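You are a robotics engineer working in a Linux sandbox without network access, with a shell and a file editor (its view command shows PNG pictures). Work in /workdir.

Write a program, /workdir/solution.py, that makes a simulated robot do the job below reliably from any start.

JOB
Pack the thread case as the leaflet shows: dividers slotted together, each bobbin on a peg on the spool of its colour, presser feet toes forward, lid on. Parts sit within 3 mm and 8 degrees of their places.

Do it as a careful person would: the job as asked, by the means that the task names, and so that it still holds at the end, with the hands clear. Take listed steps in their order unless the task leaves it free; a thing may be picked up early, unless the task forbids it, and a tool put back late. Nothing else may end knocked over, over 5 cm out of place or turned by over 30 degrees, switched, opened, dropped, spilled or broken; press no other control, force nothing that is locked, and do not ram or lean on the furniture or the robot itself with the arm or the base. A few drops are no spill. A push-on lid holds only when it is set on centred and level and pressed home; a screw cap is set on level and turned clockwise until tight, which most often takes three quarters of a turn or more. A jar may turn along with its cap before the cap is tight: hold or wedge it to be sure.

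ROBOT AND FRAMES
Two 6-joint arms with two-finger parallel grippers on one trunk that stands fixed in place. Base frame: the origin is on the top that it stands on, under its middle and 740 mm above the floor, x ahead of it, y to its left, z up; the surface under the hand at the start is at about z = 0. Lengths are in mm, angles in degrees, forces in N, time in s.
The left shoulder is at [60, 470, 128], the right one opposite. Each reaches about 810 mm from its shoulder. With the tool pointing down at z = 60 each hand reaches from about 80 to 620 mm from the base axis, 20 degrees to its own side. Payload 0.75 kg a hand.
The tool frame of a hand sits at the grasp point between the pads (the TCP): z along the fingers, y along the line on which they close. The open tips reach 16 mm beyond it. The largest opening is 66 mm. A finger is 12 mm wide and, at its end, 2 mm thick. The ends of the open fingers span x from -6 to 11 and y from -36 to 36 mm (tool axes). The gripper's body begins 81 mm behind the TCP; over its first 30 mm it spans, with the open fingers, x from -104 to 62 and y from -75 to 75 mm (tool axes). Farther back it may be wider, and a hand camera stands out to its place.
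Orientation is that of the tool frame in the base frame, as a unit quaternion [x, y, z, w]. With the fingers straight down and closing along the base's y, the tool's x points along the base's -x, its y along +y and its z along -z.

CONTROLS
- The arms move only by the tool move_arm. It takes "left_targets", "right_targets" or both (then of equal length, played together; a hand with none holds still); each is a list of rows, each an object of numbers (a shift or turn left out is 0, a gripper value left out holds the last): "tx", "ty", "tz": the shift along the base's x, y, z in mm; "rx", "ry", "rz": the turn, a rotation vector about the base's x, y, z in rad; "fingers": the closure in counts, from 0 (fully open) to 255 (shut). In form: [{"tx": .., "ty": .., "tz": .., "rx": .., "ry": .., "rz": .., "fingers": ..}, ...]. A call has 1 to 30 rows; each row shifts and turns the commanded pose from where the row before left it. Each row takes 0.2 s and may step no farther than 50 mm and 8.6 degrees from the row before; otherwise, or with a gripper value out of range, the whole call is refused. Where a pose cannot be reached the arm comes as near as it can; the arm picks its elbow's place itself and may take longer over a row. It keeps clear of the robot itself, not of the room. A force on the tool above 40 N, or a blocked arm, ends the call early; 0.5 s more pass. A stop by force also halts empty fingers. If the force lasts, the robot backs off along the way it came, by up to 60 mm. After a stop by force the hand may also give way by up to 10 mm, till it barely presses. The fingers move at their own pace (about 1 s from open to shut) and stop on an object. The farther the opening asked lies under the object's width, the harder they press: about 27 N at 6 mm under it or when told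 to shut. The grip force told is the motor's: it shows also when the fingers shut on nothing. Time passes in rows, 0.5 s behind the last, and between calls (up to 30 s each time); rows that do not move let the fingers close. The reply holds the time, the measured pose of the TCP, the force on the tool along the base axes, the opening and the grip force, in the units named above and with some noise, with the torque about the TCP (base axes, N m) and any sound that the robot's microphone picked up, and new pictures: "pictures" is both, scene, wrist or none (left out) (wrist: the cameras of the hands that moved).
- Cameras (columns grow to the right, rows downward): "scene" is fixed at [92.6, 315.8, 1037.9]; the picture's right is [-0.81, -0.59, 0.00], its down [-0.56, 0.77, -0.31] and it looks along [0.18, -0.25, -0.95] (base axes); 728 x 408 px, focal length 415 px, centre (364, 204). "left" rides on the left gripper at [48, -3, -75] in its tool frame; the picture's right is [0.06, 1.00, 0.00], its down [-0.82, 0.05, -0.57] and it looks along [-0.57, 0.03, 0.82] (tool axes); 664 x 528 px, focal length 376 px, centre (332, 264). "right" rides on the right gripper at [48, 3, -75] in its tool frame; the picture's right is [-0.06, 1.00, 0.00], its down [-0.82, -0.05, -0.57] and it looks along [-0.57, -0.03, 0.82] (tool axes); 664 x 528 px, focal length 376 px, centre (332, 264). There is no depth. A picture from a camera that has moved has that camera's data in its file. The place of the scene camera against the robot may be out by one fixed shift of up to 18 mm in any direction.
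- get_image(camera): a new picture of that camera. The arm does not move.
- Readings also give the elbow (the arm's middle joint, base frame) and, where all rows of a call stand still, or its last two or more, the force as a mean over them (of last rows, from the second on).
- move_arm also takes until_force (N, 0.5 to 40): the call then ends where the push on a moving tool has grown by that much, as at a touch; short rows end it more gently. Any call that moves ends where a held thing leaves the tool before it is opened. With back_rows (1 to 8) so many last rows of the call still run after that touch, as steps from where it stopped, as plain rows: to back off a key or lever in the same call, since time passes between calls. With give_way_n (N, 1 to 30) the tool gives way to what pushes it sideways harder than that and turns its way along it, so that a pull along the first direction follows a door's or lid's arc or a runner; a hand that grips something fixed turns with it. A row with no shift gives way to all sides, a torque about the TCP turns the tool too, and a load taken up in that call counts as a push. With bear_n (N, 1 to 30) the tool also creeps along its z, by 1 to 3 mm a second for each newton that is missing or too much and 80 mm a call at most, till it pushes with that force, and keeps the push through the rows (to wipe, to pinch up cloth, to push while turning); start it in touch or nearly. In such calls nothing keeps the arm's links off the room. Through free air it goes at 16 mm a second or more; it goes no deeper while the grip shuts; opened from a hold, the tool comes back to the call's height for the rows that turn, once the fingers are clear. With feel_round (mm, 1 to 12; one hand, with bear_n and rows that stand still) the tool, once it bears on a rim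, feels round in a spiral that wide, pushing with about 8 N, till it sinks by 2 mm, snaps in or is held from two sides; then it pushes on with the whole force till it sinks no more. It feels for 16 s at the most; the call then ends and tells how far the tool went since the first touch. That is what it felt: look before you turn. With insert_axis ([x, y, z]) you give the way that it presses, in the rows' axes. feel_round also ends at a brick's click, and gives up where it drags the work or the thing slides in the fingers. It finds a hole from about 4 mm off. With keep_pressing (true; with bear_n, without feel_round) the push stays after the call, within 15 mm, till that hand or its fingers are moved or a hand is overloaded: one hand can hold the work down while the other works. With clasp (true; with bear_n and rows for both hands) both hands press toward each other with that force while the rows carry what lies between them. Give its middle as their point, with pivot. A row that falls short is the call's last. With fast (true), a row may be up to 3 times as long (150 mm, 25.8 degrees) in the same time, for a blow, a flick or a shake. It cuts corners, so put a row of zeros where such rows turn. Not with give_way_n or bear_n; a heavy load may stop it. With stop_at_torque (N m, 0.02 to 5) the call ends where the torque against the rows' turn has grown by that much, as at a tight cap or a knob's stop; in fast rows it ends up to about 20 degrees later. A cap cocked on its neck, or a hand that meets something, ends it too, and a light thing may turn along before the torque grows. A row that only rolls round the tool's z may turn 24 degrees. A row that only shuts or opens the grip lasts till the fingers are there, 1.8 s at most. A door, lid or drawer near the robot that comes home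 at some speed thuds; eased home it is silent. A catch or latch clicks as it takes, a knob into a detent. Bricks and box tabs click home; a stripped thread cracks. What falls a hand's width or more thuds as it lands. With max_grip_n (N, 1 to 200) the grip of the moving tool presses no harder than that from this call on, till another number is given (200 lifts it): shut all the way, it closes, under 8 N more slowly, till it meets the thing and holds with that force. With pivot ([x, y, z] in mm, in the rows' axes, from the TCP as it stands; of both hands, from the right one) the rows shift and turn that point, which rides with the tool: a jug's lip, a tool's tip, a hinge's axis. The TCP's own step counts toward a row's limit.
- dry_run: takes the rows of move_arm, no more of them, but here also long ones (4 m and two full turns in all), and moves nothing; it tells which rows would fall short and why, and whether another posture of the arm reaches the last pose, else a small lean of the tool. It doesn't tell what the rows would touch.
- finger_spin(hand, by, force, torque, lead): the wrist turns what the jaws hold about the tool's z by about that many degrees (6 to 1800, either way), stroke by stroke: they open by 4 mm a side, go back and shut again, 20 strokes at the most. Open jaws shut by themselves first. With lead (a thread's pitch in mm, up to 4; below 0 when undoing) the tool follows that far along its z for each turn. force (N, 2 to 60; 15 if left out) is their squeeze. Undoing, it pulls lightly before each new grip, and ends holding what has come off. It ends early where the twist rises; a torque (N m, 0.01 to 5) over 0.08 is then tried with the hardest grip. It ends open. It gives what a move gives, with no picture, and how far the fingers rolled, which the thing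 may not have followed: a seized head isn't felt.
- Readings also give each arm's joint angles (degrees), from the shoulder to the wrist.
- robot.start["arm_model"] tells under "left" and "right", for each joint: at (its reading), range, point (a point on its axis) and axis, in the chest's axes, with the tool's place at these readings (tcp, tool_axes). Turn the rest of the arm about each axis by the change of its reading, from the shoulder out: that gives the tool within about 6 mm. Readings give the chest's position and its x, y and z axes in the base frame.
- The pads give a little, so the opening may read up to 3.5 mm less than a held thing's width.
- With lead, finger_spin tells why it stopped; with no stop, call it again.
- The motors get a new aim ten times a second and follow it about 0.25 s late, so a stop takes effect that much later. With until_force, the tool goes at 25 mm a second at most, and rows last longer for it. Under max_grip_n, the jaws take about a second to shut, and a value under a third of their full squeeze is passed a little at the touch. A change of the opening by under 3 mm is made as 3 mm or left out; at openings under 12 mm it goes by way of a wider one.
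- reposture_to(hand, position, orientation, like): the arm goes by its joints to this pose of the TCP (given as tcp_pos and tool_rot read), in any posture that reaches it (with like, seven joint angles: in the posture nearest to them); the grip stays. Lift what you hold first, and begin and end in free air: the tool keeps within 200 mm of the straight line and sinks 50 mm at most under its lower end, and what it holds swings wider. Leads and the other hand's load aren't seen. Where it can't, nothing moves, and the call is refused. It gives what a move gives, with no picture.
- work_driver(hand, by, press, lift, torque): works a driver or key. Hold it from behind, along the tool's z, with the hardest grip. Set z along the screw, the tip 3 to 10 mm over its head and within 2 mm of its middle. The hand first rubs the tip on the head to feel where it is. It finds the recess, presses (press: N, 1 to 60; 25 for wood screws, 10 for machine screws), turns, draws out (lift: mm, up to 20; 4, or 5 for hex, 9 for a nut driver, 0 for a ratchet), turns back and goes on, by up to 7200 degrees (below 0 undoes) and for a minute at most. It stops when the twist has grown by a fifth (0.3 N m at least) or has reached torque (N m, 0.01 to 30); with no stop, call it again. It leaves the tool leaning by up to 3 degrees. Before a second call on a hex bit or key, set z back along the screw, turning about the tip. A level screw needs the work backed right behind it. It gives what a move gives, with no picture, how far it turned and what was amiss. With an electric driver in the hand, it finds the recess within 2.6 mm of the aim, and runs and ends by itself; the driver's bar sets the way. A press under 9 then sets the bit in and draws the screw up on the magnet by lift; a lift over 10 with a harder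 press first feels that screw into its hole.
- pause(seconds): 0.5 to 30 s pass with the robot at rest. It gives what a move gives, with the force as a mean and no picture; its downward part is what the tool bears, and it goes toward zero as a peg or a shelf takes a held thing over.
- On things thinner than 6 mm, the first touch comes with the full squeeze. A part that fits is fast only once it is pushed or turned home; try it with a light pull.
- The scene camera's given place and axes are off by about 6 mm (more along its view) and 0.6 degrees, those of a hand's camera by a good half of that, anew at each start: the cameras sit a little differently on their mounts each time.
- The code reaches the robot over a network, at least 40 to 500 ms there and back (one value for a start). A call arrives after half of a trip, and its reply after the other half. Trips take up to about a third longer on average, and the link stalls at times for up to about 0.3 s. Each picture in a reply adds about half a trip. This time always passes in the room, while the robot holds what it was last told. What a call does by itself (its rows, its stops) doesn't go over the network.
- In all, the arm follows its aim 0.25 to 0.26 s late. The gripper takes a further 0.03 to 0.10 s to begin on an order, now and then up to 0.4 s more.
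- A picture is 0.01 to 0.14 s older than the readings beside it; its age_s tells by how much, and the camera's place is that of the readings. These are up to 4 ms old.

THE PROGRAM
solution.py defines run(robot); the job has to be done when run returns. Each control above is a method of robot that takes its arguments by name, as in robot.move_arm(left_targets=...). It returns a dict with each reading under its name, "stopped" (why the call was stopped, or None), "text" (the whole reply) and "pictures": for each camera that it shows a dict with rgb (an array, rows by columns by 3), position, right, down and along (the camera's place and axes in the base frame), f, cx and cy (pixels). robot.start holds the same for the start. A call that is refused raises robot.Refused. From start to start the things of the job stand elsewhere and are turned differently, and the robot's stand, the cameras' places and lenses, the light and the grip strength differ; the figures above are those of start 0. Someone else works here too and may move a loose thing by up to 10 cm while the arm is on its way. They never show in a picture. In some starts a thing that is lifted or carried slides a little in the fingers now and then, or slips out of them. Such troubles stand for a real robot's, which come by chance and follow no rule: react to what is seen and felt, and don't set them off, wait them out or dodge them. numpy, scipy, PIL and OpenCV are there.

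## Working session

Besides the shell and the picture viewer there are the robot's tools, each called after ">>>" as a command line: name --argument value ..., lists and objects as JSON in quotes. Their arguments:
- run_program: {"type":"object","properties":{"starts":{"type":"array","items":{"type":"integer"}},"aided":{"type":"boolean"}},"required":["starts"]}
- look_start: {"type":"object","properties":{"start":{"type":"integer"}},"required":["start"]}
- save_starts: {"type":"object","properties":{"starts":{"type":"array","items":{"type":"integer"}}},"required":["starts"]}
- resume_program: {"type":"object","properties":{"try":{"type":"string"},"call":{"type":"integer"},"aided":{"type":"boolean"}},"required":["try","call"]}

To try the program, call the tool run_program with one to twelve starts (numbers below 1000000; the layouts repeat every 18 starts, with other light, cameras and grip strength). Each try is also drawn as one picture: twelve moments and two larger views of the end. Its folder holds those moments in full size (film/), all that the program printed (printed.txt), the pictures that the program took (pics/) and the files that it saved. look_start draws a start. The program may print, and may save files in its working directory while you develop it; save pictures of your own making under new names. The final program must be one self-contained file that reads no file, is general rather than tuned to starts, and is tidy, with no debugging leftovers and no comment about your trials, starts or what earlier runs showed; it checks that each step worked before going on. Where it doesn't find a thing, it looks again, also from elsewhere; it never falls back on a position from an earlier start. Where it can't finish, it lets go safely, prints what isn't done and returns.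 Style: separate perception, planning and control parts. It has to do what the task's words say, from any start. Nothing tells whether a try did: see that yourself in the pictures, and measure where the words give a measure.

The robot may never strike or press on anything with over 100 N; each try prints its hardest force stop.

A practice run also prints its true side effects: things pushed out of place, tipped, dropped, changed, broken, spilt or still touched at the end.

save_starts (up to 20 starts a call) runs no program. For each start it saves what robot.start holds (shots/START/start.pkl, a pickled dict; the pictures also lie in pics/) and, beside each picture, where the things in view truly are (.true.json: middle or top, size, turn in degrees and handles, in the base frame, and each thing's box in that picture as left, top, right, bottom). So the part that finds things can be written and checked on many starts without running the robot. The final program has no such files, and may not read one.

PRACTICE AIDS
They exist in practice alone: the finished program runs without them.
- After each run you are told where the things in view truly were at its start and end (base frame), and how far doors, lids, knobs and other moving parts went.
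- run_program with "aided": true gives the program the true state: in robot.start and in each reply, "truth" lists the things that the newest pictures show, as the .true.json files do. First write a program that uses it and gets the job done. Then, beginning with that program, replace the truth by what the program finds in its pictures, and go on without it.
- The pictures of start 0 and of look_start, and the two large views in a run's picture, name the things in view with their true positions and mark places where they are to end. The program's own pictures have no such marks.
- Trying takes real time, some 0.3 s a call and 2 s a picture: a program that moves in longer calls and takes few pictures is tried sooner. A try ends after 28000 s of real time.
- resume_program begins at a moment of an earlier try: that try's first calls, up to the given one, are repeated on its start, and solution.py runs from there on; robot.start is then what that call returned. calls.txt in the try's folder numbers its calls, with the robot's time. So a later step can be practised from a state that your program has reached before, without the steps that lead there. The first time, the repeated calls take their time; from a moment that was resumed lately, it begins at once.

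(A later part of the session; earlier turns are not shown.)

>>> run_program --starts '[57,62,64,66,67,68,70,71,54]' --aided true

```text
start 57: the program ran to its end; ended at 485 s after 158 calls; force stops 0; side effects: case long is still touched; picture: runs/020_start57/film.png
truly, at the start (base frame, mm): thread case middle [376.0, 26.0, 15.0], turned 89.0 degrees; long divider middle [518.0, 330.0, 22.0], turned -90.0 degrees; short divider middle [438.0, 330.0, 22.0], turned -90.0 degrees; short divider middle [478.0, 330.0, 22.0], turned -90.0 degrees; red spool middle [470.0, 450.0, 29.0], turned 65.0 degrees; bobbin peg middle [255.0, 165.0, 19.0], turned -120.0 degrees; red bobbin middle [174.0, 191.0, 30.0], turned -65.0 degrees; teal spool middle [329.0, 271.0, 29.0], turned -123.0 degrees; bobbin peg middle [496.0, 61.0, 29.0], turned -94.0 degrees; teal bobbin middle [125.0, 296.0, 30.0], turned -65.0 degrees; purple spool middle [369.0, 424.0, 29.0], turned 79.0 degrees; bobbin peg middle [506.0, 187.0, 19.0], turned -152.0 degrees; purple bobbin middle [149.0, 243.0, 30.0], turned -65.0 degrees; foot block middle [44.0, -164.0, 19.0], turned -165.0 degrees; gold presser foot middle [253.0, -111.0, 19.0], turned 173.0 degrees; white presser foot middle [260.0, 63.0, 19.0], turned 148.0 degrees
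truly, at the end (base frame, mm): thread case middle [380.0, -1.0, 15.0], turned 91.0 degrees; long divider middle [373.0, 10.0, 139.0], turned 89.0 degrees; short divider middle [438.0, 330.0, 22.0], turned -90.0 degrees; short divider middle [478.0, 330.0, 22.0], turned -90.0 degrees; red spool middle [470.0, 450.0, 29.0], turned 65.0 degrees; bobbin peg middle [255.0, 165.0, 19.0], turned -120.0 degrees; red bobbin middle [174.0, 191.0, 30.0], turned -65.0 degrees; teal spool middle [329.0, 271.0, 29.0], turned -123.0 degrees; bobbin peg middle [496.0, 61.0, 29.0], turned -94.0 degrees; teal bobbin middle [125.0, 296.0, 30.0], turned -65.0 degrees; purple spool middle [369.0, 424.0, 29.0], turned 79.0 degrees; bobbin peg middle [506.0, 187.0, 19.0], turned -152.0 degrees; purple bobbin middle [149.0, 243.0, 30.0], turned -65.0 degrees; foot block middle [44.0, -164.0, 19.0], turned -165.0 degrees; gold presser foot middle [253.0, -111.0, 19.0], turned 173.0 degrees; white presser foot middle [260.0, 63.0, 19.0], turned 148.0 degrees
38 the long divider does not go home
49 the long divider does not go home
65 the long divider does not go home
75 the long divider does not go home
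85 the long divider does not go home
95 the long divider does not go home
107 the long divider does not go home
125 the long divider does not go home
140 the long divider does not go home
151 the long divider does not go home
153 the long divider could not be put in its place
158 Not in place: long divider, short divider, short divider, red spool, teal spool, purple spool, peg, peg, peg, red bobbin, teal bobbin, purple bobbin, foot block, oil bottle, pin tin, gold foot, white foot, black foot, lid
158 pics 53 cpu 176 real 1221 MB 279

start 62: the program ran to its end; ended at 740 s after 292 calls; force stops 0; side effects: case block is still touched; picture: runs/020_start62/film.png
truly, at the start (base frame, mm): thread case middle [293.0, -7.0, 15.0], turned -93.0 degrees; long divider middle [463.0, 302.0, 22.0], turned -99.0 degrees; short divider middle [384.0, 314.0, 22.0], turned -99.0 degrees; short divider middle [423.0, 308.0, 22.0], turned -99.0 degrees; red spool middle [402.0, 166.0, 29.0], turned 99.0 degrees; bobbin peg middle [416.0, 73.0, 29.0], turned -85.0 degrees; red bobbin middle [230.0, 203.0, 30.0], turned -108.0 degrees; teal spool middle [150.0, -72.0, 29.0], turned -88.0 degrees; bobbin peg middle [398.0, -100.0, 19.0], turned 28.0 degrees; teal bobbin middle [266.0, 313.0, 30.0], turned -108.0 degrees; purple spool middle [271.0, 390.0, 29.0], turned 109.0 degrees; bobbin peg middle [132.0, 5.0, 19.0], turned -84.0 degrees; purple bobbin middle [248.0, 258.0, 30.0], turned -108.0 degrees; foot block middle [58.0, -313.0, 19.0], turned -101.0 degrees; gold presser foot middle [239.0, -172.0, 19.0], turned 122.0 degrees; white presser foot middle [207.0, -246.0, 19.0], turned -164.0 degrees
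truly, at the end (base frame, mm): thread case middle [292.0, -5.0, 15.0], turned -94.0 degrees; long divider middle [293.0, -5.0, 18.0], turned -94.0 degrees; short divider middle [291.0, -39.0, 18.0], turned -4.0 degrees; short divider middle [295.0, 29.0, 18.0], turned 177.0 degrees; red spool middle [328.0, 59.0, 35.0], turned 81.0 degrees; bobbin peg middle [328.0, 59.0, 67.0], turned -93.0 degrees; red bobbin middle [328.0, 59.0, 79.0], turned -109.0 degrees; teal spool middle [324.0, -6.0, 35.0], turned -107.0 degrees; bobbin peg middle [320.0, -75.0, 67.0], turned 39.0 degrees; teal bobbin middle [325.0, -6.0, 79.0], turned -78.0 degrees; purple spool middle [320.0, -75.0, 35.0], turned 135.0 degrees; bobbin peg middle [324.0, -6.0, 67.0], turned -11.0 degrees; purple bobbin middle [320.0, -75.0, 79.0], turned -80.0 degrees; foot block middle [60.0, -323.0, 117.0], turned -102.0 degrees; gold presser foot middle [239.0, -172.0, 19.0], turned 122.0 degrees; white presser foot middle [207.0, -246.0, 19.0], turned -164.0 degrees
164 the peg does not go home
277 no clear way for the right hand
279 no clear way for the right hand
281 no clear way for the right hand
282 no clear way for the right hand
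283 no clear way for the right hand
284 no clear way for the right hand
285 no clear way for the right hand
286 no clear way for the right hand
287 no clear way for the right hand
288 no clear way for the right hand
289 the foot block could not be put in its place
292 Not in place: foot block, oil bottle, pin tin, gold foot, white foot, black foot, lid
292 pics 102 cpu 249 real 1650 MB 266

start 64: the program ran to its end; ended at 992 s after 429 calls; force stops 0; side effects: none; picture: runs/020_start64/film.png
truly, at the start (base frame, mm): thread case middle [238.0, -37.0, 15.0], turned 62.0 degrees; long divider middle [507.0, 231.0, 22.0], turned -89.0 degrees; short divider middle [427.0, 229.0, 22.0], turned -89.0 degrees; short divider middle [467.0, 230.0, 22.0], turned -89.0 degrees; red spool middle [455.0, 339.0, 29.0], turned -13.0 degrees; bobbin peg middle [693.0, 205.0, 19.0], turned -127.0 degrees; teal spool middle [277.0, 382.0, 29.0], turned 17.0 degrees; bobbin peg middle [454.0, 75.0, 19.0], turned -90.0 degrees; teal bobbin middle [262.0, 260.0, 30.0], turned -91.0 degrees; purple spool middle [164.0, 194.0, 29.0], turned 74.0 degrees; bobbin peg middle [378.0, 205.0, 19.0], turned -4.0 degrees; purple bobbin middle [261.0, 202.0, 30.0], turned -91.0 degrees; foot block middle [230.0, -403.0, 19.0], turned -15.0 degrees; gold presser foot middle [559.0, -305.0, 19.0], turned -151.0 degrees; white presser foot middle [341.0, -365.0, 19.0], turned 68.0 degrees; black presser foot middle [311.0, -252.0, 19.0], turned -174.0 degrees
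truly, at the end (base frame, mm): thread case middle [239.0, -36.0, 15.0], turned 62.0 degrees; long divider middle [239.0, -36.0, 18.0], turned -118.0 degrees; short divider middle [223.0, -66.0, 18.0], turned -28.0 degrees; short divider middle [255.0, -6.0, 18.0], turned 152.0 degrees; red spool middle [181.0, -81.0, 35.0], turned 0.0 degrees; bobbin peg middle [244.0, 38.0, 67.0], turned 161.0 degrees; red bobbin middle [181.0, -80.0, 79.0], turned -116.0 degrees; teal spool middle [212.0, -22.0, 35.0], turned -41.0 degrees; bobbin peg middle [212.0, -21.0, 67.0], turned -117.0 degrees; teal bobbin middle [212.0, -21.0, 79.0], turned -117.0 degrees; purple spool middle [244.0, 38.0, 35.0], turned 74.0 degrees; bobbin peg middle [182.0, -81.0, 67.0], turned -79.0 degrees; purple bobbin middle [244.0, 39.0, 79.0], turned -103.0 degrees; foot block middle [265.0, -48.0, 25.0], turned 62.0 degrees; white presser foot middle [264.0, -49.0, 53.0], turned 62.0 degrees; black presser foot middle [274.0, -32.0, 53.0], turned 62.0 degrees
230 the teal bobbin does not go home
335 the gold foot does not go home
357 the gold foot does not go home
359 no clear way for the right hand
429 The thread case is packed.
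429 pics 139 cpu 355 real 2387 MB 240

start 66: the program ran to its end; ended at 585 s after 228 calls; force stops 0; side effects: case cross1 is still touched; picture: runs/020_start66/film.png
truly, at the start (base frame, mm): thread case middle [357.0, -47.0, 15.0], turned -78.0 degrees; long divider middle [496.0, 272.0, 22.0], turned -102.0 degrees; short divider middle [418.0, 289.0, 22.0], turned -102.0 degrees; short divider middle [457.0, 280.0, 22.0], turned -102.0 degrees; red spool middle [239.0, 248.0, 29.0], turned -14.0 degrees; bobbin peg middle [477.0, -198.0, 19.0], turned -80.0 degrees; red bobbin middle [136.0, 124.0, 30.0], turned -93.0 degrees; teal spool middle [215.0, -68.0, 29.0], turned 21.0 degrees; bobbin peg middle [289.0, 107.0, 19.0], turned -169.0 degrees; teal bobbin middle [142.0, 240.0, 30.0], turned -93.0 degrees; purple spool middle [273.0, 328.0, 29.0], turned 80.0 degrees; purple bobbin middle [139.0, 182.0, 30.0], turned -93.0 degrees; foot block middle [184.0, -351.0, 19.0], turned -11.0 degrees; white presser foot middle [146.0, -28.0, 19.0], turned 5.0 degrees; black presser foot middle [298.0, -213.0, 19.0], turned 37.0 degrees; oil bottle middle [175.0, -185.0, 39.0], turned 19.0 degrees
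truly, at the end (base frame, mm): thread case middle [347.0, -37.0, 15.0], turned -83.0 degrees; long divider middle [347.0, -37.0, 18.0], turned -83.0 degrees; short divider middle [418.0, 289.0, 22.0], turned -102.0 degrees; short divider middle [377.0, 135.0, 95.0], turned -179.0 degrees; red spool middle [239.0, 248.0, 29.0], turned -14.0 degrees; bobbin peg middle [477.0, -198.0, 19.0], turned -80.0 degrees; red bobbin middle [136.0, 124.0, 30.0], turned -93.0 degrees; teal spool middle [215.0, -68.0, 29.0], turned 21.0 degrees; bobbin peg middle [289.0, 107.0, 19.0], turned -169.0 degrees; teal bobbin middle [142.0, 240.0, 30.0], turned -93.0 degrees; purple spool middle [273.0, 328.0, 29.0], turned 80.0 degrees; bobbin peg middle [425.0, -228.0, 19.0], turned 149.0 degrees; purple bobbin middle [139.0, 182.0, 30.0], turned -93.0 degrees; foot block middle [184.0, -351.0, 19.0], turned -11.0 degrees; gold presser foot middle [267.0, -418.0, 19.0], turned -169.0 degrees; white presser foot middle [146.0, -28.0, 19.0], turned 5.0 degrees
67 the short divider does not go home
79 the short divider does not go home
90 the short divider does not go home
108 the short divider does not go home
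128 the short divider does not go home
145 the short divider does not go home
157 the short divider does not go home
178 the short divider does not go home
199 the short divider does not go home
218 the short divider does not go home
220 the short divider could not be put in its place
228 Not in place: short divider, short divider, red spool, teal spool, purple spool, peg, peg, peg, red bobbin, teal bobbin, purple bobbin, foot block, oil bottle, pin tin, gold foot, white foot, black foot, lid
228 pics 63 cpu 159 real 1465 MB 281

start 67: the program ran to its end; ended at 960 s after 404 calls; force stops 0; side effects: none; picture: runs/020_start67/film.png
truly, at the start (base frame, mm): thread case middle [276.0, 51.0, 15.0], turned -29.0 degrees; long divider middle [455.0, 338.0, 22.0], turned -119.0 degrees; short divider middle [385.0, 377.0, 22.0], turned -119.0 degrees; short divider middle [420.0, 358.0, 22.0], turned -119.0 degrees; red spool middle [486.0, 200.0, 29.0], turned -64.0 degrees; bobbin peg middle [419.0, 127.0, 10.0], turned -90.0 degrees; red bobbin middle [292.0, 233.0, 30.0], turned -87.0 degrees; teal spool middle [585.0, 360.0, 29.0], turned -177.0 degrees; bobbin peg middle [387.0, -94.0, 19.0], turned 143.0 degrees; teal bobbin middle [285.0, 348.0, 30.0], turned -87.0 degrees; purple spool middle [99.0, 322.0, 29.0], turned -116.0 degrees; bobbin peg middle [442.0, -70.0, 19.0], turned -141.0 degrees; purple bobbin middle [288.0, 290.0, 30.0], turned -87.0 degrees; foot block middle [174.0, -301.0, 19.0], turned -119.0 degrees; gold presser foot middle [198.0, -147.0, 19.0], turned -110.0 degrees; white presser foot middle [358.0, -146.0, 19.0], turned -83.0 degrees
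truly, at the end (base frame, mm): thread case middle [276.0, 51.0, 15.0], turned -29.0 degrees; long divider middle [277.0, 52.0, 18.0], turned 151.0 degrees; short divider middle [247.0, 68.0, 18.0], turned -119.0 degrees; short divider middle [306.0, 35.0, 18.0], turned -119.0 degrees; red spool middle [233.0, 111.0, 35.0], turned -93.0 degrees; bobbin peg middle [351.0, 46.0, 67.0], turned -107.0 degrees; red bobbin middle [233.0, 111.0, 79.0], turned -104.0 degrees; teal spool middle [292.0, 80.0, 35.0], turned 139.0 degrees; bobbin peg middle [233.0, 111.0, 67.0], turned 41.0 degrees; teal bobbin middle [292.0, 79.0, 79.0], turned -119.0 degrees; purple spool middle [351.0, 46.0, 35.0], turned -55.0 degrees; bobbin peg middle [292.0, 79.0, 67.0], turned -64.0 degrees; purple bobbin middle [350.0, 46.0, 79.0], turned -104.0 degrees; foot block middle [262.0, 26.0, 25.0], turned 152.0 degrees; gold presser foot middle [246.0, 35.0, 53.0], turned -28.0 degrees; white presser foot middle [263.0, 26.0, 53.0], turned -28.0 degrees
368 the lid does not sit in the fingers as it should
370 the lid does not sit in the fingers as it should
404 The thread case is packed.
404 pics 140 cpu 362 real 2251 MB 244

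start 68: the program ran to its end; ended at 822 s after 374 calls; force stops 0; side effects: none; picture: runs/020_start68/film.png
truly, at the start (base frame, mm): thread case middle [264.0, 16.0, 15.0], turned 2.0 degrees; long divider middle [517.0, 321.0, 22.0], turned -91.0 degrees; short divider middle [437.0, 322.0, 22.0], turned -91.0 degrees; short divider middle [477.0, 322.0, 22.0], turned -91.0 degrees; red spool middle [312.0, 505.0, 29.0], turned -23.0 degrees; bobbin peg middle [67.0, 131.0, 19.0], turned 69.0 degrees; red bobbin middle [346.0, 247.0, 30.0], turned -76.0 degrees; teal spool middle [460.0, 158.0, 29.0], turned -144.0 degrees; bobbin peg middle [413.0, 64.0, 10.0], turned 83.0 degrees; teal bobbin middle [318.0, 360.0, 30.0], turned -76.0 degrees; purple spool middle [402.0, 495.0, 29.0], turned 50.0 degrees; bobbin peg middle [195.0, 143.0, 19.0], turned 151.0 degrees; purple bobbin middle [332.0, 303.0, 30.0], turned -76.0 degrees; foot block middle [256.0, -338.0, 19.0], turned 110.0 degrees; gold presser foot middle [154.0, -378.0, 19.0], turned -91.0 degrees; white presser foot middle [167.0, -243.0, 19.0], turned -47.0 degrees
truly, at the end (base frame, mm): thread case middle [264.0, 16.0, 15.0], turned 2.0 degrees; long divider middle [264.0, 17.0, 18.0], turned -178.0 degrees; short divider middle [230.0, 15.0, 18.0], turned 92.0 degrees; short divider middle [298.0, 18.0, 18.0], turned 92.0 degrees; red spool middle [196.0, 44.0, 35.0], turned -96.0 degrees; bobbin peg middle [330.0, 51.0, 67.0], turned 101.0 degrees; red bobbin middle [196.0, 45.0, 79.0], turned -102.0 degrees; teal spool middle [263.0, 49.0, 35.0], turned -172.0 degrees; bobbin peg middle [196.0, 45.0, 67.0], turned 88.0 degrees; teal bobbin middle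 [263.0, 48.0, 79.0], turned -118.0 degrees; purple spool middle [330.0, 51.0, 35.0], turned -8.0 degrees; bobbin peg middle [263.0, 48.0, 67.0], turned 152.0 degrees; purple bobbin middle [330.0, 51.0, 79.0], turned -103.0 degrees; foot block middle [265.0, -12.0, 25.0], turned -178.0 degrees; gold presser foot middle [154.0, -378.0, 19.0], turned -91.0 degrees; white presser foot middle [167.0, -243.0, 19.0], turned -47.0 degrees
275 the oil bottle is not where it was
315 the right arm stopped: out of reach
321 the right arm stopped: out of reach
327 the right arm stopped: out of reach
333 the right arm stopped: out of reach
339 the right arm stopped: out of reach
345 the right arm stopped: out of reach
351 the right arm stopped: out of reach
357 the right arm stopped: out of reach
363 the right arm stopped: out of reach
369 the right arm stopped: out of reach
373 the gold foot could not be put in its place
374 Not in place: gold foot, white foot, black foot, lid
374 pics 141 cpu 255 real 1798 MB 281

start 70: the program ran to its end; ended at 1380 s after 449 calls; force stops 0; side effects: none; picture: runs/020_start70/film.png
truly, at the start (base frame, mm): thread case middle [308.0, 84.0, 15.0], turned -79.0 degrees; long divider middle [525.0, 344.0, 22.0], turned -93.0 degrees; short divider middle [445.0, 349.0, 22.0], turned -93.0 degrees; short divider middle [485.0, 346.0, 22.0], turned -93.0 degrees; red spool middle [262.0, 507.0, 29.0], turned 32.0 degrees; bobbin peg middle [151.0, 109.0, 19.0], turned -156.0 degrees; red bobbin middle [220.0, 268.0, 30.0], turned -101.0 degrees; teal spool middle [380.0, 255.0, 29.0], turned -175.0 degrees; bobbin peg middle [274.0, -168.0, 19.0], turned -82.0 degrees; teal bobbin middle [241.0, 382.0, 30.0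], turned -101.0 degrees; purple spool middle [64.0, 218.0, 29.0], turned -6.0 degrees; bobbin peg middle [221.0, -127.0, 19.0], turned 76.0 degrees; purple bobbin middle [231.0, 325.0, 30.0], turned -101.0 degrees; foot block middle [204.0, -224.0, 19.0], turned -92.0 degrees; gold presser foot middle [281.0, -322.0, 19.0], turned 162.0 degrees; white presser foot middle [227.0, -327.0, 19.0], turned -31.0 degrees
truly, at the end (base frame, mm): thread case middle [309.0, 83.0, 15.0], turned -79.0 degrees; long divider middle [309.0, 83.0, 18.0], turned -79.0 degrees; short divider middle [317.0, 49.0, 18.0], turned -169.0 degrees; short divider middle [303.0, 116.0, 18.0], turned -169.0 degrees; red spool middle [327.0, 154.0, 35.0], turned -31.0 degrees; bobbin peg middle [327.0, 154.0, 67.0], turned -122.0 degrees; red bobbin middle [327.0, 153.0, 79.0], turned -94.0 degrees; teal spool middle [339.0, 89.0, 35.0], turned 165.0 degrees; teal bobbin middle [340.0, 88.0, 79.0], turned -123.0 degrees; purple spool middle [353.0, 24.0, 35.0], turned 94.0 degrees; bobbin peg middle [340.0, 89.0, 67.0], turned 102.0 degrees; purple bobbin middle [354.0, 23.0, 79.0], turned 144.0 degrees; foot block middle [282.0, 78.0, 25.0], turned -79.0 degrees; gold presser foot middle [281.0, -322.0, 19.0], turned 162.0 degrees; white presser foot middle [227.0, -327.0, 19.0], turned -31.0 degrees; black presser foot middle [168.0, -282.0, 19.0], turned -70.0 degrees
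269 the peg is not where it was
292 no clear way for the left hand
409 the gold foot is not where it was
413 the gold foot is not where it was
417 the gold foot is not where it was
421 the gold foot is not where it was
425 the gold foot is not where it was
429 the gold foot is not where it was
433 the gold foot is not where it was
437 the gold foot is not where it was
441 the gold foot is not where it was
445 the gold foot is not where it was
448 the gold foot could not be put in its place
449 Not in place: gold foot, white foot, black foot, lid
449 pics 187 cpu 481 real 2798 MB 282

start 71: the program ran to its end; ended at 1395 s after 479 calls; force stops 0; side effects: none; picture: runs/020_start71/film.png
truly, at the start (base frame, mm): thread case middle [263.0, 13.0, 15.0], turned 90.0 degrees; long divider middle [428.0, 296.0, 22.0], turned -102.0 degrees; short divider middle [350.0, 313.0, 22.0], turned -102.0 degrees; short divider middle [389.0, 305.0, 22.0], turned -102.0 degrees; red spool middle [158.0, 253.0, 29.0], turned 4.0 degrees; bobbin peg middle [63.0, 145.0, 19.0], turned -8.0 degrees; red bobbin middle [259.0, 211.0, 30.0], turned -76.0 degrees; teal spool middle [318.0, 454.0, 29.0], turned 59.0 degrees; bobbin peg middle [285.0, -137.0, 19.0], turned -73.0 degrees; teal bobbin middle [232.0, 324.0, 30.0], turned -76.0 degrees; purple spool middle [564.0, 311.0, 29.0], turned 135.0 degrees; bobbin peg middle [456.0, 144.0, 19.0], turned 36.0 degrees; purple bobbin middle [246.0, 267.0, 30.0], turned -76.0 degrees; foot block middle [76.0, -310.0, 19.0], turned 69.0 degrees; gold presser foot middle [148.0, -112.0, 19.0], turned -135.0 degrees; white presser foot middle [288.0, -251.0, 19.0], turned -110.0 degrees
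truly, at the end (base frame, mm): thread case middle [263.0, 15.0, 15.0], turned 90.0 degrees; long divider middle [262.0, 15.0, 18.0], turned -90.0 degrees; short divider middle [262.0, 49.0, 18.0], turned -180.0 degrees; short divider middle [262.0, -19.0, 18.0], turned -180.0 degrees; red spool middle [231.0, -52.0, 35.0], turned 95.0 degrees; red bobbin middle [232.0, -52.0, 79.0], turned -18.0 degrees; teal spool middle [231.0, 15.0, 35.0], turned 1.0 degrees; bobbin peg middle [232.0, -53.0, 67.0], turned -57.0 degrees; teal bobbin middle [232.0, 15.0, 79.0], turned -104.0 degrees; purple spool middle [231.0, 82.0, 35.0], turned 105.0 degrees; bobbin peg middle [232.0, 15.0, 67.0], turned 7.0 degrees; purple bobbin middle [231.0, 81.0, 79.0], turned -89.0 degrees; foot block middle [292.0, 16.0, 25.0], turned 91.0 degrees; gold presser foot middle [292.0, -3.0, 53.0], turned 91.0 degrees; white presser foot middle [292.0, 16.0, 53.0], turned 91.0 degrees; black presser foot middle [291.0, 36.0, 53.0], turned 91.0 degrees
79 the red spool is not where it was
376 the black foot is not where it was
441 the lid does not go home
479 The thread case is packed.
479 pics 179 cpu 568 real 3109 MB 282

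start 54: the program ran to its end; ended at 1253 s after 431 calls; force stops 0; side effects: none; picture: runs/020_start54/film.png
truly, at the start (base frame, mm): thread case middle [347.0, 40.0, 15.0], turned -92.0 degrees; long divider middle [446.0, 374.0, 22.0], turned -88.0 degrees; short divider middle [366.0, 372.0, 22.0], turned -88.0 degrees; short divider middle [406.0, 373.0, 22.0], turned -88.0 degrees; red spool middle [432.0, 192.0, 29.0], turned 88.0 degrees; bobbin peg middle [243.0, 43.0, 19.0], turned -1.0 degrees; red bobbin middle [299.0, 281.0, 30.0], turned -78.0 degrees; teal spool middle [328.0, 201.0, 29.0], turned -170.0 degrees; bobbin peg middle [313.0, -210.0, 19.0], turned 67.0 degrees; teal bobbin middle [275.0, 395.0, 30.0], turned -78.0 degrees; purple spool middle [117.0, 176.0, 29.0], turned -143.0 degrees; bobbin peg middle [241.0, 211.0, 19.0], turned -79.0 degrees; purple bobbin middle [287.0, 338.0, 30.0], turned -78.0 degrees; foot block middle [298.0, -285.0, 19.0], turned -78.0 degrees; gold presser foot middle [455.0, -80.0, 19.0], turned 175.0 degrees; white presser foot middle [181.0, -178.0, 19.0], turned 65.0 degrees
truly, at the end (base frame, mm): thread case middle [348.0, 40.0, 15.0], turned -92.0 degrees; long divider middle [348.0, 40.0, 18.0], turned -92.0 degrees; short divider middle [348.0, 6.0, 18.0], turned 178.0 degrees; short divider middle [349.0, 74.0, 18.0], turned 178.0 degrees; red spool middle [381.0, 106.0, 35.0], turned 72.0 degrees; bobbin peg middle [381.0, 106.0, 67.0], turned 12.0 degrees; red bobbin middle [381.0, 106.0, 79.0], turned -92.0 degrees; teal spool middle [381.0, 38.0, 35.0], turned -142.0 degrees; bobbin peg middle [378.0, -29.0, 67.0], turned -12.0 degrees; teal bobbin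 middle [381.0, 39.0, 79.0], turned -29.0 degrees; purple spool middle [378.0, -29.0, 35.0], turned -25.0 degrees; bobbin peg middle [381.0, 38.0, 67.0], turned -66.0 degrees; purple bobbin middle [378.0, -29.0, 79.0], turned 9.0 degrees; foot block middle [321.0, 41.0, 25.0], turned 88.0 degrees; gold presser foot middle [321.0, 60.0, 53.0], turned -92.0 degrees; white presser foot middle [320.0, 42.0, 53.0], turned -91.0 degrees
306 the gold foot is not where it was
329 the gold foot is not where it was
413 the lid does not go home
431 The thread case is packed.
431 pics 154 cpu 411 real 2738 MB 280
```

```bash
cd /workdir/dev; ./lg 020_start57 20 66 | cut -c1-170
```

```text
21 LABEL 14
21 LABEL 14
21 LABEL 14
21 find red spool 15 1.00 [(1.0, 469, 449, 0)]
21 find teal spool 15 .94 [(.94, 330, 267, 0)]
21 find purple spool 15 1.07 [(1.07, 367, 422, 0)]
21 find foot block 15 1.26 [(1.26, 45, -169, 0)]
21 find oil bottle 15 .99 [(.99, 195, -45, 0)]
21 find pin tin 15 1.02 [(1.02, 197, 55, 0)]
21 find rack 15 1.17 [(1.17, 478, 330, 0)]
21 find bobbin strip 15 1.14 [(1.14, 149, 240, 0)]
21 find peg strip 15 1.07 [(1.07, 501, 59, 0)]
21 find lid 15 1.24 [(1.24, 477, -225, 0)]
21 find long divider 15 1.02 [(1.02, 517, 329, 0)]
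21 find short divider 15 1.29 [(1.29, 439, 330, 0)]
21 find short divider 15 1.16 [(1.16, 479, 330, 0)]
21 find red bobbin 15 .79 [(.79, 176, 188, 0)]
21 find teal bobbin 15 .59 [(.59, 125, 294, 0), (.59, 125, 294, 0)]
21 find purple bobbin 15 .69 [(.69, 150, 241, 0), (.69, 150, 241, 0)]
21 find peg 15 1.04 [(1.04, 257, 164, 0)]
21 find peg 15 1.03 [(1.03, 508, 187, 0)]
21 find peg 15 .91 [(.91, 499, 62, 0)]
21 find gold foot 15 .82 [(.82, 254, -112, 0)]
21 find white foot 15 1.11 [(1.11, 262, 63, 0)]
21 find black foot 15 .93 [(.93, 263, -282, 0)]
23 find teal bobbin 1 .63 [(.63, 125, 293, 0), (.63, 125, 293, 0)]
24 find purple bobbin 1 .79 [(.79, 150, 240, 0)]
24 PICK long divider left cost .1 [518.8 330.3 12.2] grip [0 0 14.0] 1 lean 0 to case
25 m rack .45 .71 w12 [-.8 -.2 .3 0 0 0]
25 m long divider .48 .76 w10 [-.1 -.4 .2 .5 .1 .1]
26 m rack .35 .75 w6 [-.1 .6 -.4 .1 .2 -.1]
26 m long divider .47 .87 w11 [0 0 .2 .1 .1 0]
27 settle 0 [.4 -.7 .4]
29 g miss [0 .3 -2.0] F [.4 -.1 -5.9]
29 picked gap 3.3 [-.8 0 .5 0 .2 0]
30 m long divider False .47 .55 w7 SHIFT .32/253>.47/225 
30 m case .45 .80 w3 [-.7 .1 .1 0 .2 .1]
30 true-est [-.5 -.1 -1.3]
31 m long divider .39 .33 w13 SHIFT .33/122>.39/264 [2.5 .3 -.7 2.0 -14.0 .3]
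32 m long divider .35 .39 w12 [.1 -.1 -.2 -.1 0 -.1]
32 m case .46 .73 w5 [-.9 .4 -.1 -.1 0 0]
32 true-est [0 -.4 -2.3]
33 m long divider .36 .42 w12 [0 0 0 0 0 -.1]
33 m case .43 .76 w4 [.3 -.2 -.4 .1 -.1 0]
33 true-est [0 -.6 -2.8]
35 settle 1 [.5 .1 -.7] [-.3 .1 -.9]
36 wiggle miss [.5 -.5 2.0] F [-2.1 -.2 1.8]
37 g miss [.4 -1.5 16.9] F [-10.4 13.5 17.1]
38 g miss [-.1 .8 -3.1] F [-.6 .4 -6.1]
38 !! the long divider does not go home
40 g miss [-.2 .8 -2.3] F [.3 -.1 -5.8]
41 m long divider False .61 .67 w10 SHIFT .51/245>.61/236 
41 m case .47 .77 w5 [-.2 .2 .2 -.1 0 0]
41 true-est [0 -.5 -3.7]
42 m long divider .59 .66 w10 SHIFT .49/249>.59/248 [-2.3 -.1 4.1 -.2 9.9 .3]
43 m long divider .54 .57 w10 [-.1 0 .2 0 .1 0]
43 m case .49 .79 w4 [-.1 -.2 .2 .1 0 .1]
43 true-est [-.1 1.7 -7.7]
44 m long divider .56 .61 w9 [0 0 0 0 0 0]
44 m case .46 .78 w4 [.2 0 -.5 .1 -.1 0]
44 true-est [.4 .9 -8.0]
46 settle 1 [-.4 -.5 1.3] [0 -.5 .1]
47 wiggle miss [.7 -1.0 2.7] F [-6.8 8.9 -1.0]
48 g miss [.9 -1.3 20.6] F [-2.1 3.0 24.8]
49 g miss [-.2 -.2 -1.3] F [-1.3 .3 -5.0]
49 !! the long divider does not go home
51 g miss [-.7 -.2 -1.7] F [-1.0 .6 -4.7]
52 m long divider .51 .55 w9 [.2 0 .9 .1 .8 .1]
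52 m case .47 .78 w4 [.6 0 0 .1 0 .1]
52 true-est [-.1 1.8 -9.4]
53 m long divider False .56 .50 w10 SHIFT .54/241>.56/251 
53 m case .46 .79 w3 [-.2 .1 -.2 .1 0 0]
53 true-est [.3 1.7 -9.1]
54 m long divider .52 .59 w9 [-.1 0 .1 .1 .1 0]
55 m long divider .51 .54 w9 [.1 0 -.1 0 -.2 0]
55 m case .43 .79 w4 [.2 -.1 0 .1 0 0]
55 true-est [.1 2.2 -9.1]
56 m long divider .53 .57 w9 [.1 0 -.1 0 -.2 0]
56 m case .42 .79 w3 [-.2 .1 -.3 .1 0 -.1]
56 true-est [.5 1.6 -9.2]
60 settle 3 [1.6 1.6 -.9] [.9 1.6 .1]
61 wiggle miss [.7 -3.1 3.6] F [-5.9 9.0 .2]
63 settle 1 [-.8 -.5 .3] [-.7 -.5 .4]
64 wiggle miss [-.4 -2.1 3.6] F [-8.3 12.2 2.1]
65 g miss [-.2 -.3 -.9] F [.2 -.5 -5.3]
65 !! the long divider does not go home
```

```bash
cd /workdir/dev && cat show.py | head -40; python show.py 020_start57 0.75 26 30 31 32 33 41
```

```text
# show.py RUN scale n[:name] ...  : pictures of those calls with the fitted edges (name: zoom on that thing)
from replay import *
os.system("rm -f /workdir/v/a.png"); run=sys.argv[1]; k=float(sys.argv[2]); p=Player(run); O=[]; f=open(f'/workdir/runs/{run}/ovl.pkl','rb'); ims=[]
try:
    while 1: O.append(pickle.load(f))
except EOFError: pass
for a in sys.argv[3:]:
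    n,_,name=a.partition(':'); n=int(n); d=p.get(n); im=(255*(pic(d)['rgb']/255.)**.75).astype(np.uint8); mine=[o for o in O if o[0]==n]
    box=np.array([0,0,im.shape[1],im.shape[0]],float); kk=k
    if name:
        h=[o[3] for o in mine if name in o[1]][0]; c=(h.min(0)+h.max(0))/2; r=np.ptp(h,axis=0).max()*.9; box=np.r_[c-r*1.26,c+r*1.26]; box[1],box[3]=c[1]-r,c[1]+r; kk=k*528/(2*r)
    im=cv2.warpAffine(im,np.array([[kk,0,-box[0]*kk],[0,kk,-box[1]*kk]],float),(int((box[2]-box[0])*kk),int((box[3]-box[1])*kk)),flags=cv2.INTER_CUBIC if kk>1 else cv2.INTER_LINEAR)
    for i,o in enumerate(mine):
        for q in (o[2]-box[:2])*kk: cv2.circle(im,(int(q[0]*16),int(q[1]*16)),8,[(0,255,255),(255,255,0),(255,0,255),(0,255,0)][i%4],-1,cv2.LINE_AA,4)
    ims.append(im if 'scene' in d['pictures'] else np.ascontiguousarray(im[::-1,::-1]))
montage(ims,min(len(ims),max(1,int(2000/(664*k)))),'/workdir/v/a.png',sys.argv[3:])
```

View /workdir/v/a.png

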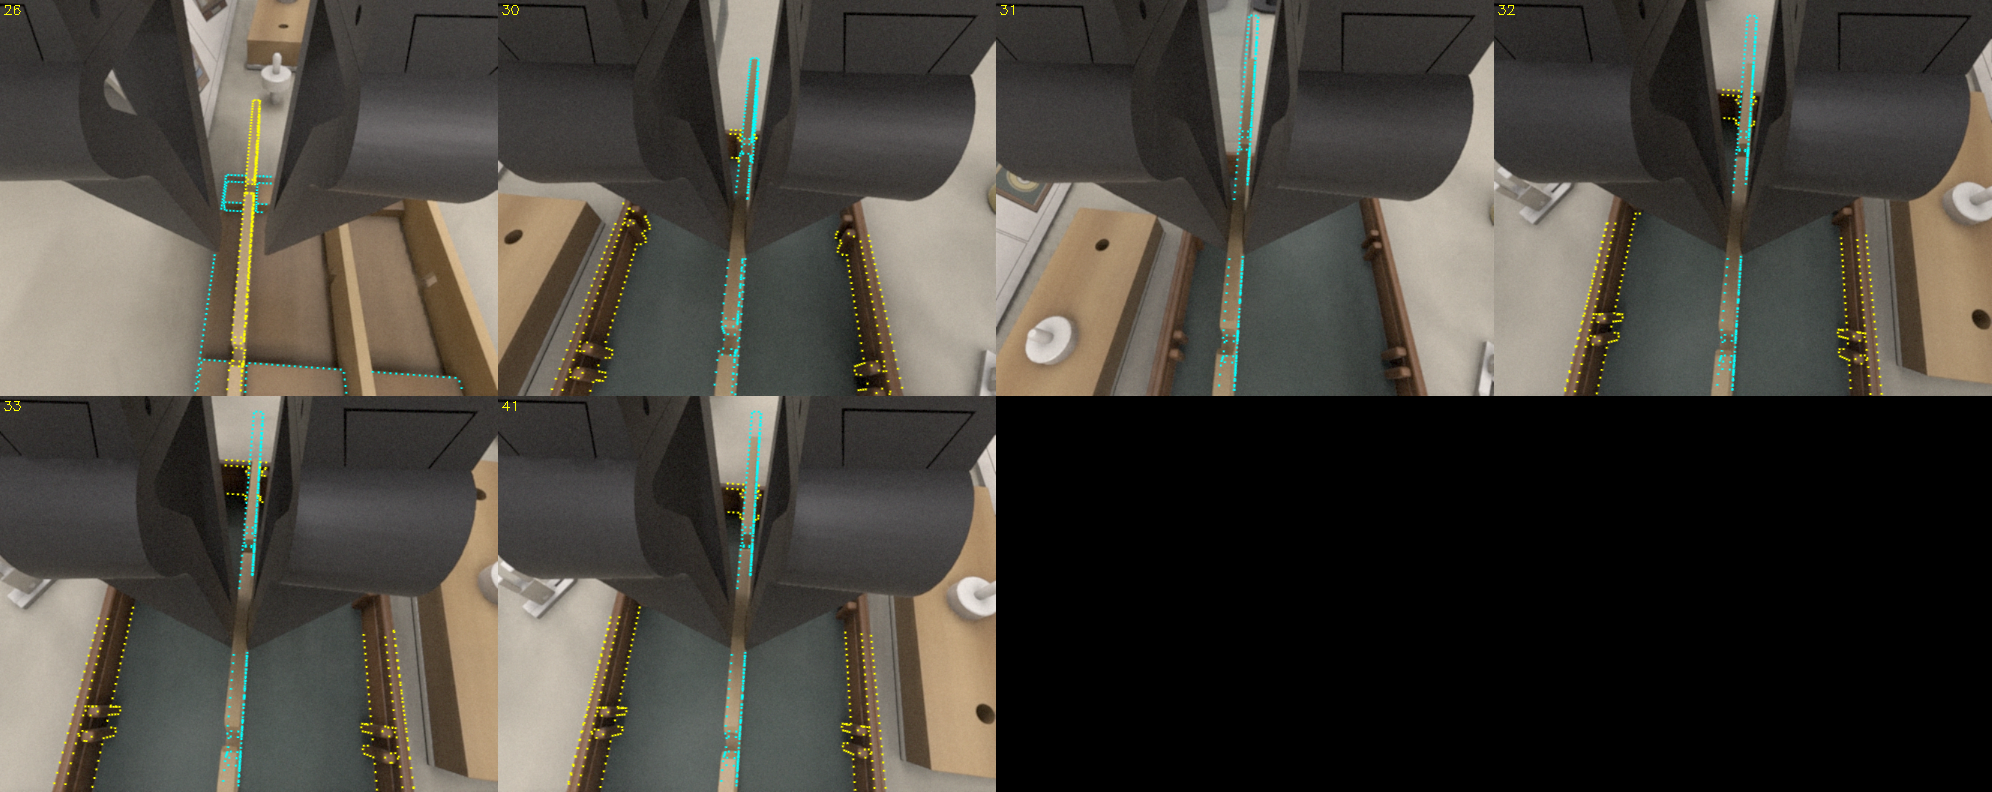

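```bash
cd /workdir/dev && ./lg 020_start66 25 92 "find|LABEL" | cut -c1-150; python show.py 020_start66 0.75 $(./lg 020_start66 50 84 | grep " m short" | cut -d' ' -f1 | uniq | head -8)
```

```text
25 m rack .40 .72 w4 [-1.3 -.4 -1.3 -.1 0 0]
25 m long divider .55 .96 w8 [.3 .1 -.1 -.1 -.2 -.1]
29 settle 3 [1.2 1.6 -.2]
31 g miss [-.6 0 -2.1] F [-.2 .6 -6.7]
31 picked gap 3.1 [1.6 0 .3 0 -.2 0]
32 m long divider .40 .58 w5 [.6 -.1 .3 -.4 -.2 .1]
32 m case .51 .83 w3 [-1.2 -1.1 -.6 -.1 .2 .2]
32 true-est [.4 -2.3 -2.5]
33 m long divider .42 .66 w6 [.2 0 -.1 0 -.2 0]
33 m case .56 .77 w4 [.1 .2 -.3 0 -.1 0]
33 true-est [.6 -1.6 -1.9]
37 settle 3 [0 1.3 -2.1] [.7 1.5 -2.5]
38 wiggle miss [-.1 1.3 1.2] F [7.1 -10.0 1.4]
39 g miss [-.2 .7 3.5] F [.8 -.8 5.1]
40 m long divider .43 .68 w6 [0 0 .4 0 -.8 0]
40 m case .54 .82 w2 [-.8 .1 .4 0 0 .1]
40 true-est [-.1 -1.2 -2.3]
40 opening +14
44 m case .50 .76 w5 [-.2 .3 -.2 0 -.1 0]
44 m long divider .45 .55 w8 [.1 .1 -.1 .3 0 0]
44 put off [.4 .2 -.1 .7 0]
44 BRING short divider clock 139.8 cpu 81 real 487
44 PICK short divider left cost 1.1 [459.0 277.2 9.6] grip [-16.0 0 14.0] 1 lean 7 to case
45 m rack .43 .78 w14 [1.4 .5 .9 .1 -.2 0]
45 m short divider .55 1.00 w17 [-.5 .4 -.6 .7 0 -.2]
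46 m rack .48 .78 w8 [.3 .7 -.3 .1 0 0]
46 m short divider .55 1.00 w13 [-.1 .2 -.1 .3 .1 .1]
50 settle 3 [.2 -1.2 -.9]
52 g miss [-.7 1.4 .1] F [-.6 .3 -5.8]
52 picked gap 3.1 [-1.2 0 1.1 0 .5 0]
53 m short divider False .51 .46 w8 SHIFT .30/184>.51/185 
53 m case .52 .78 w4 [.2 1.0 0 0 -.1 .1]
53 true-est [-.8 .4 -.9]
54 m short divider .59 .44 w8 SHIFT .42/89>.59/176 [-2.2 0 5.5 2.0 4.8 .5]
55 m short divider .49 .45 w9 [-.9 -.1 2.0 0 1.7 .1]
55 m case .43 .73 w3 [.5 -.2 -.2 0 -.1 0]
55 true-est [-3.0 -1.1 -8.7]
56 m short divider .51 .46 w8 [.5 0 1.3 0 2.6 .1]
56 m case .46 .75 w2 [.1 -.3 0 0 0 0]
56 true-est [-2.1 -1.0 -9.7]
60 settle 3 [-1.1 -1.5 2.0] [-1.2 -1.1 2.4]
61 wiggle miss [-.5 -2.3 8.4] F [6.7 -13.4 7.0]
65 settle 3 [1.1 1.2 -1.9] [1.1 1.0 -1.7]
66 wiggle miss [3.9 -.2 5.0] F [4.0 -6.2 1.8]
67 g miss [.7 -.2 -.6] F [-2.1 1.2 -5.3]
67 !! the short divider does not go home
69 g miss [.8 -.3 -1.6] F [-.1 -.9 -5.5]
70 m short divider .53 .53 w8 [-.2 0 1.0 -.1 1.2 .1]
70 m case .45 .71 w2 [1.3 1.2 .5 0 -.1 -.1]
70 true-est [-1.8 -.1 -10.0]
71 m short divider .49 .52 w8 [-.3 0 .7 0 .7 0]
71 m case .45 .71 w2 [.3 .1 .1 0 -.1 0]
71 true-est [-2.1 -.7 -10.0]
75 settle 3 [.7 .6 .6] [.8 .4 .5]
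76 wiggle miss [2.5 -.2 5.1] F [8.9 -12.8 3.3]
77 settle 0 [.6 -.4 1.1] [.6 -.3 .7]
78 wiggle miss [3.0 -.2 5.4] F [6.8 -11.0 3.5]
79 g miss [.4 .2 -.2] F [1.7 -2.7 -5.8]
79 !! the short divider does not go home
81 g miss [-.2 .4 -2.9] F [4.7 -7.6 -3.0]
82 m short divider .54 .47 w8 [-.7 0 -.7 .1 -1.4 -.2]
82 m case .50 .77 w2 [.8 -.3 -.6 0 .1 -.5]
82 true-est [2.7 1.0 -10.2]
83 m short divider .52 .47 w8 [-.5 0 1.5 .1 2.2 0]
83 m case .50 .66 w2 [0 -.2 .2 0 -.1 -.1]
83 true-est [2.9 1.5 -10.4]
85 settle 1 [-.8 .5 .2] [-.8 .4 .1]
86 wiggle miss [-.6 -1.2 6.6] F [-9.8 12.5 3.5]
88 settle 1 [-.8 0 0] [-.7 -.1 -.1]
89 wiggle miss [-.4 -.7 6.6] F [-8.7 13.6 .6]
90 g miss [.5 -.2 .7] F [-2.2 1.5 -5.6]
90 !! the short divider does not go home
92 g miss [1.2 -1.1 .1] F [-1.5 -.1 -5.4]
```

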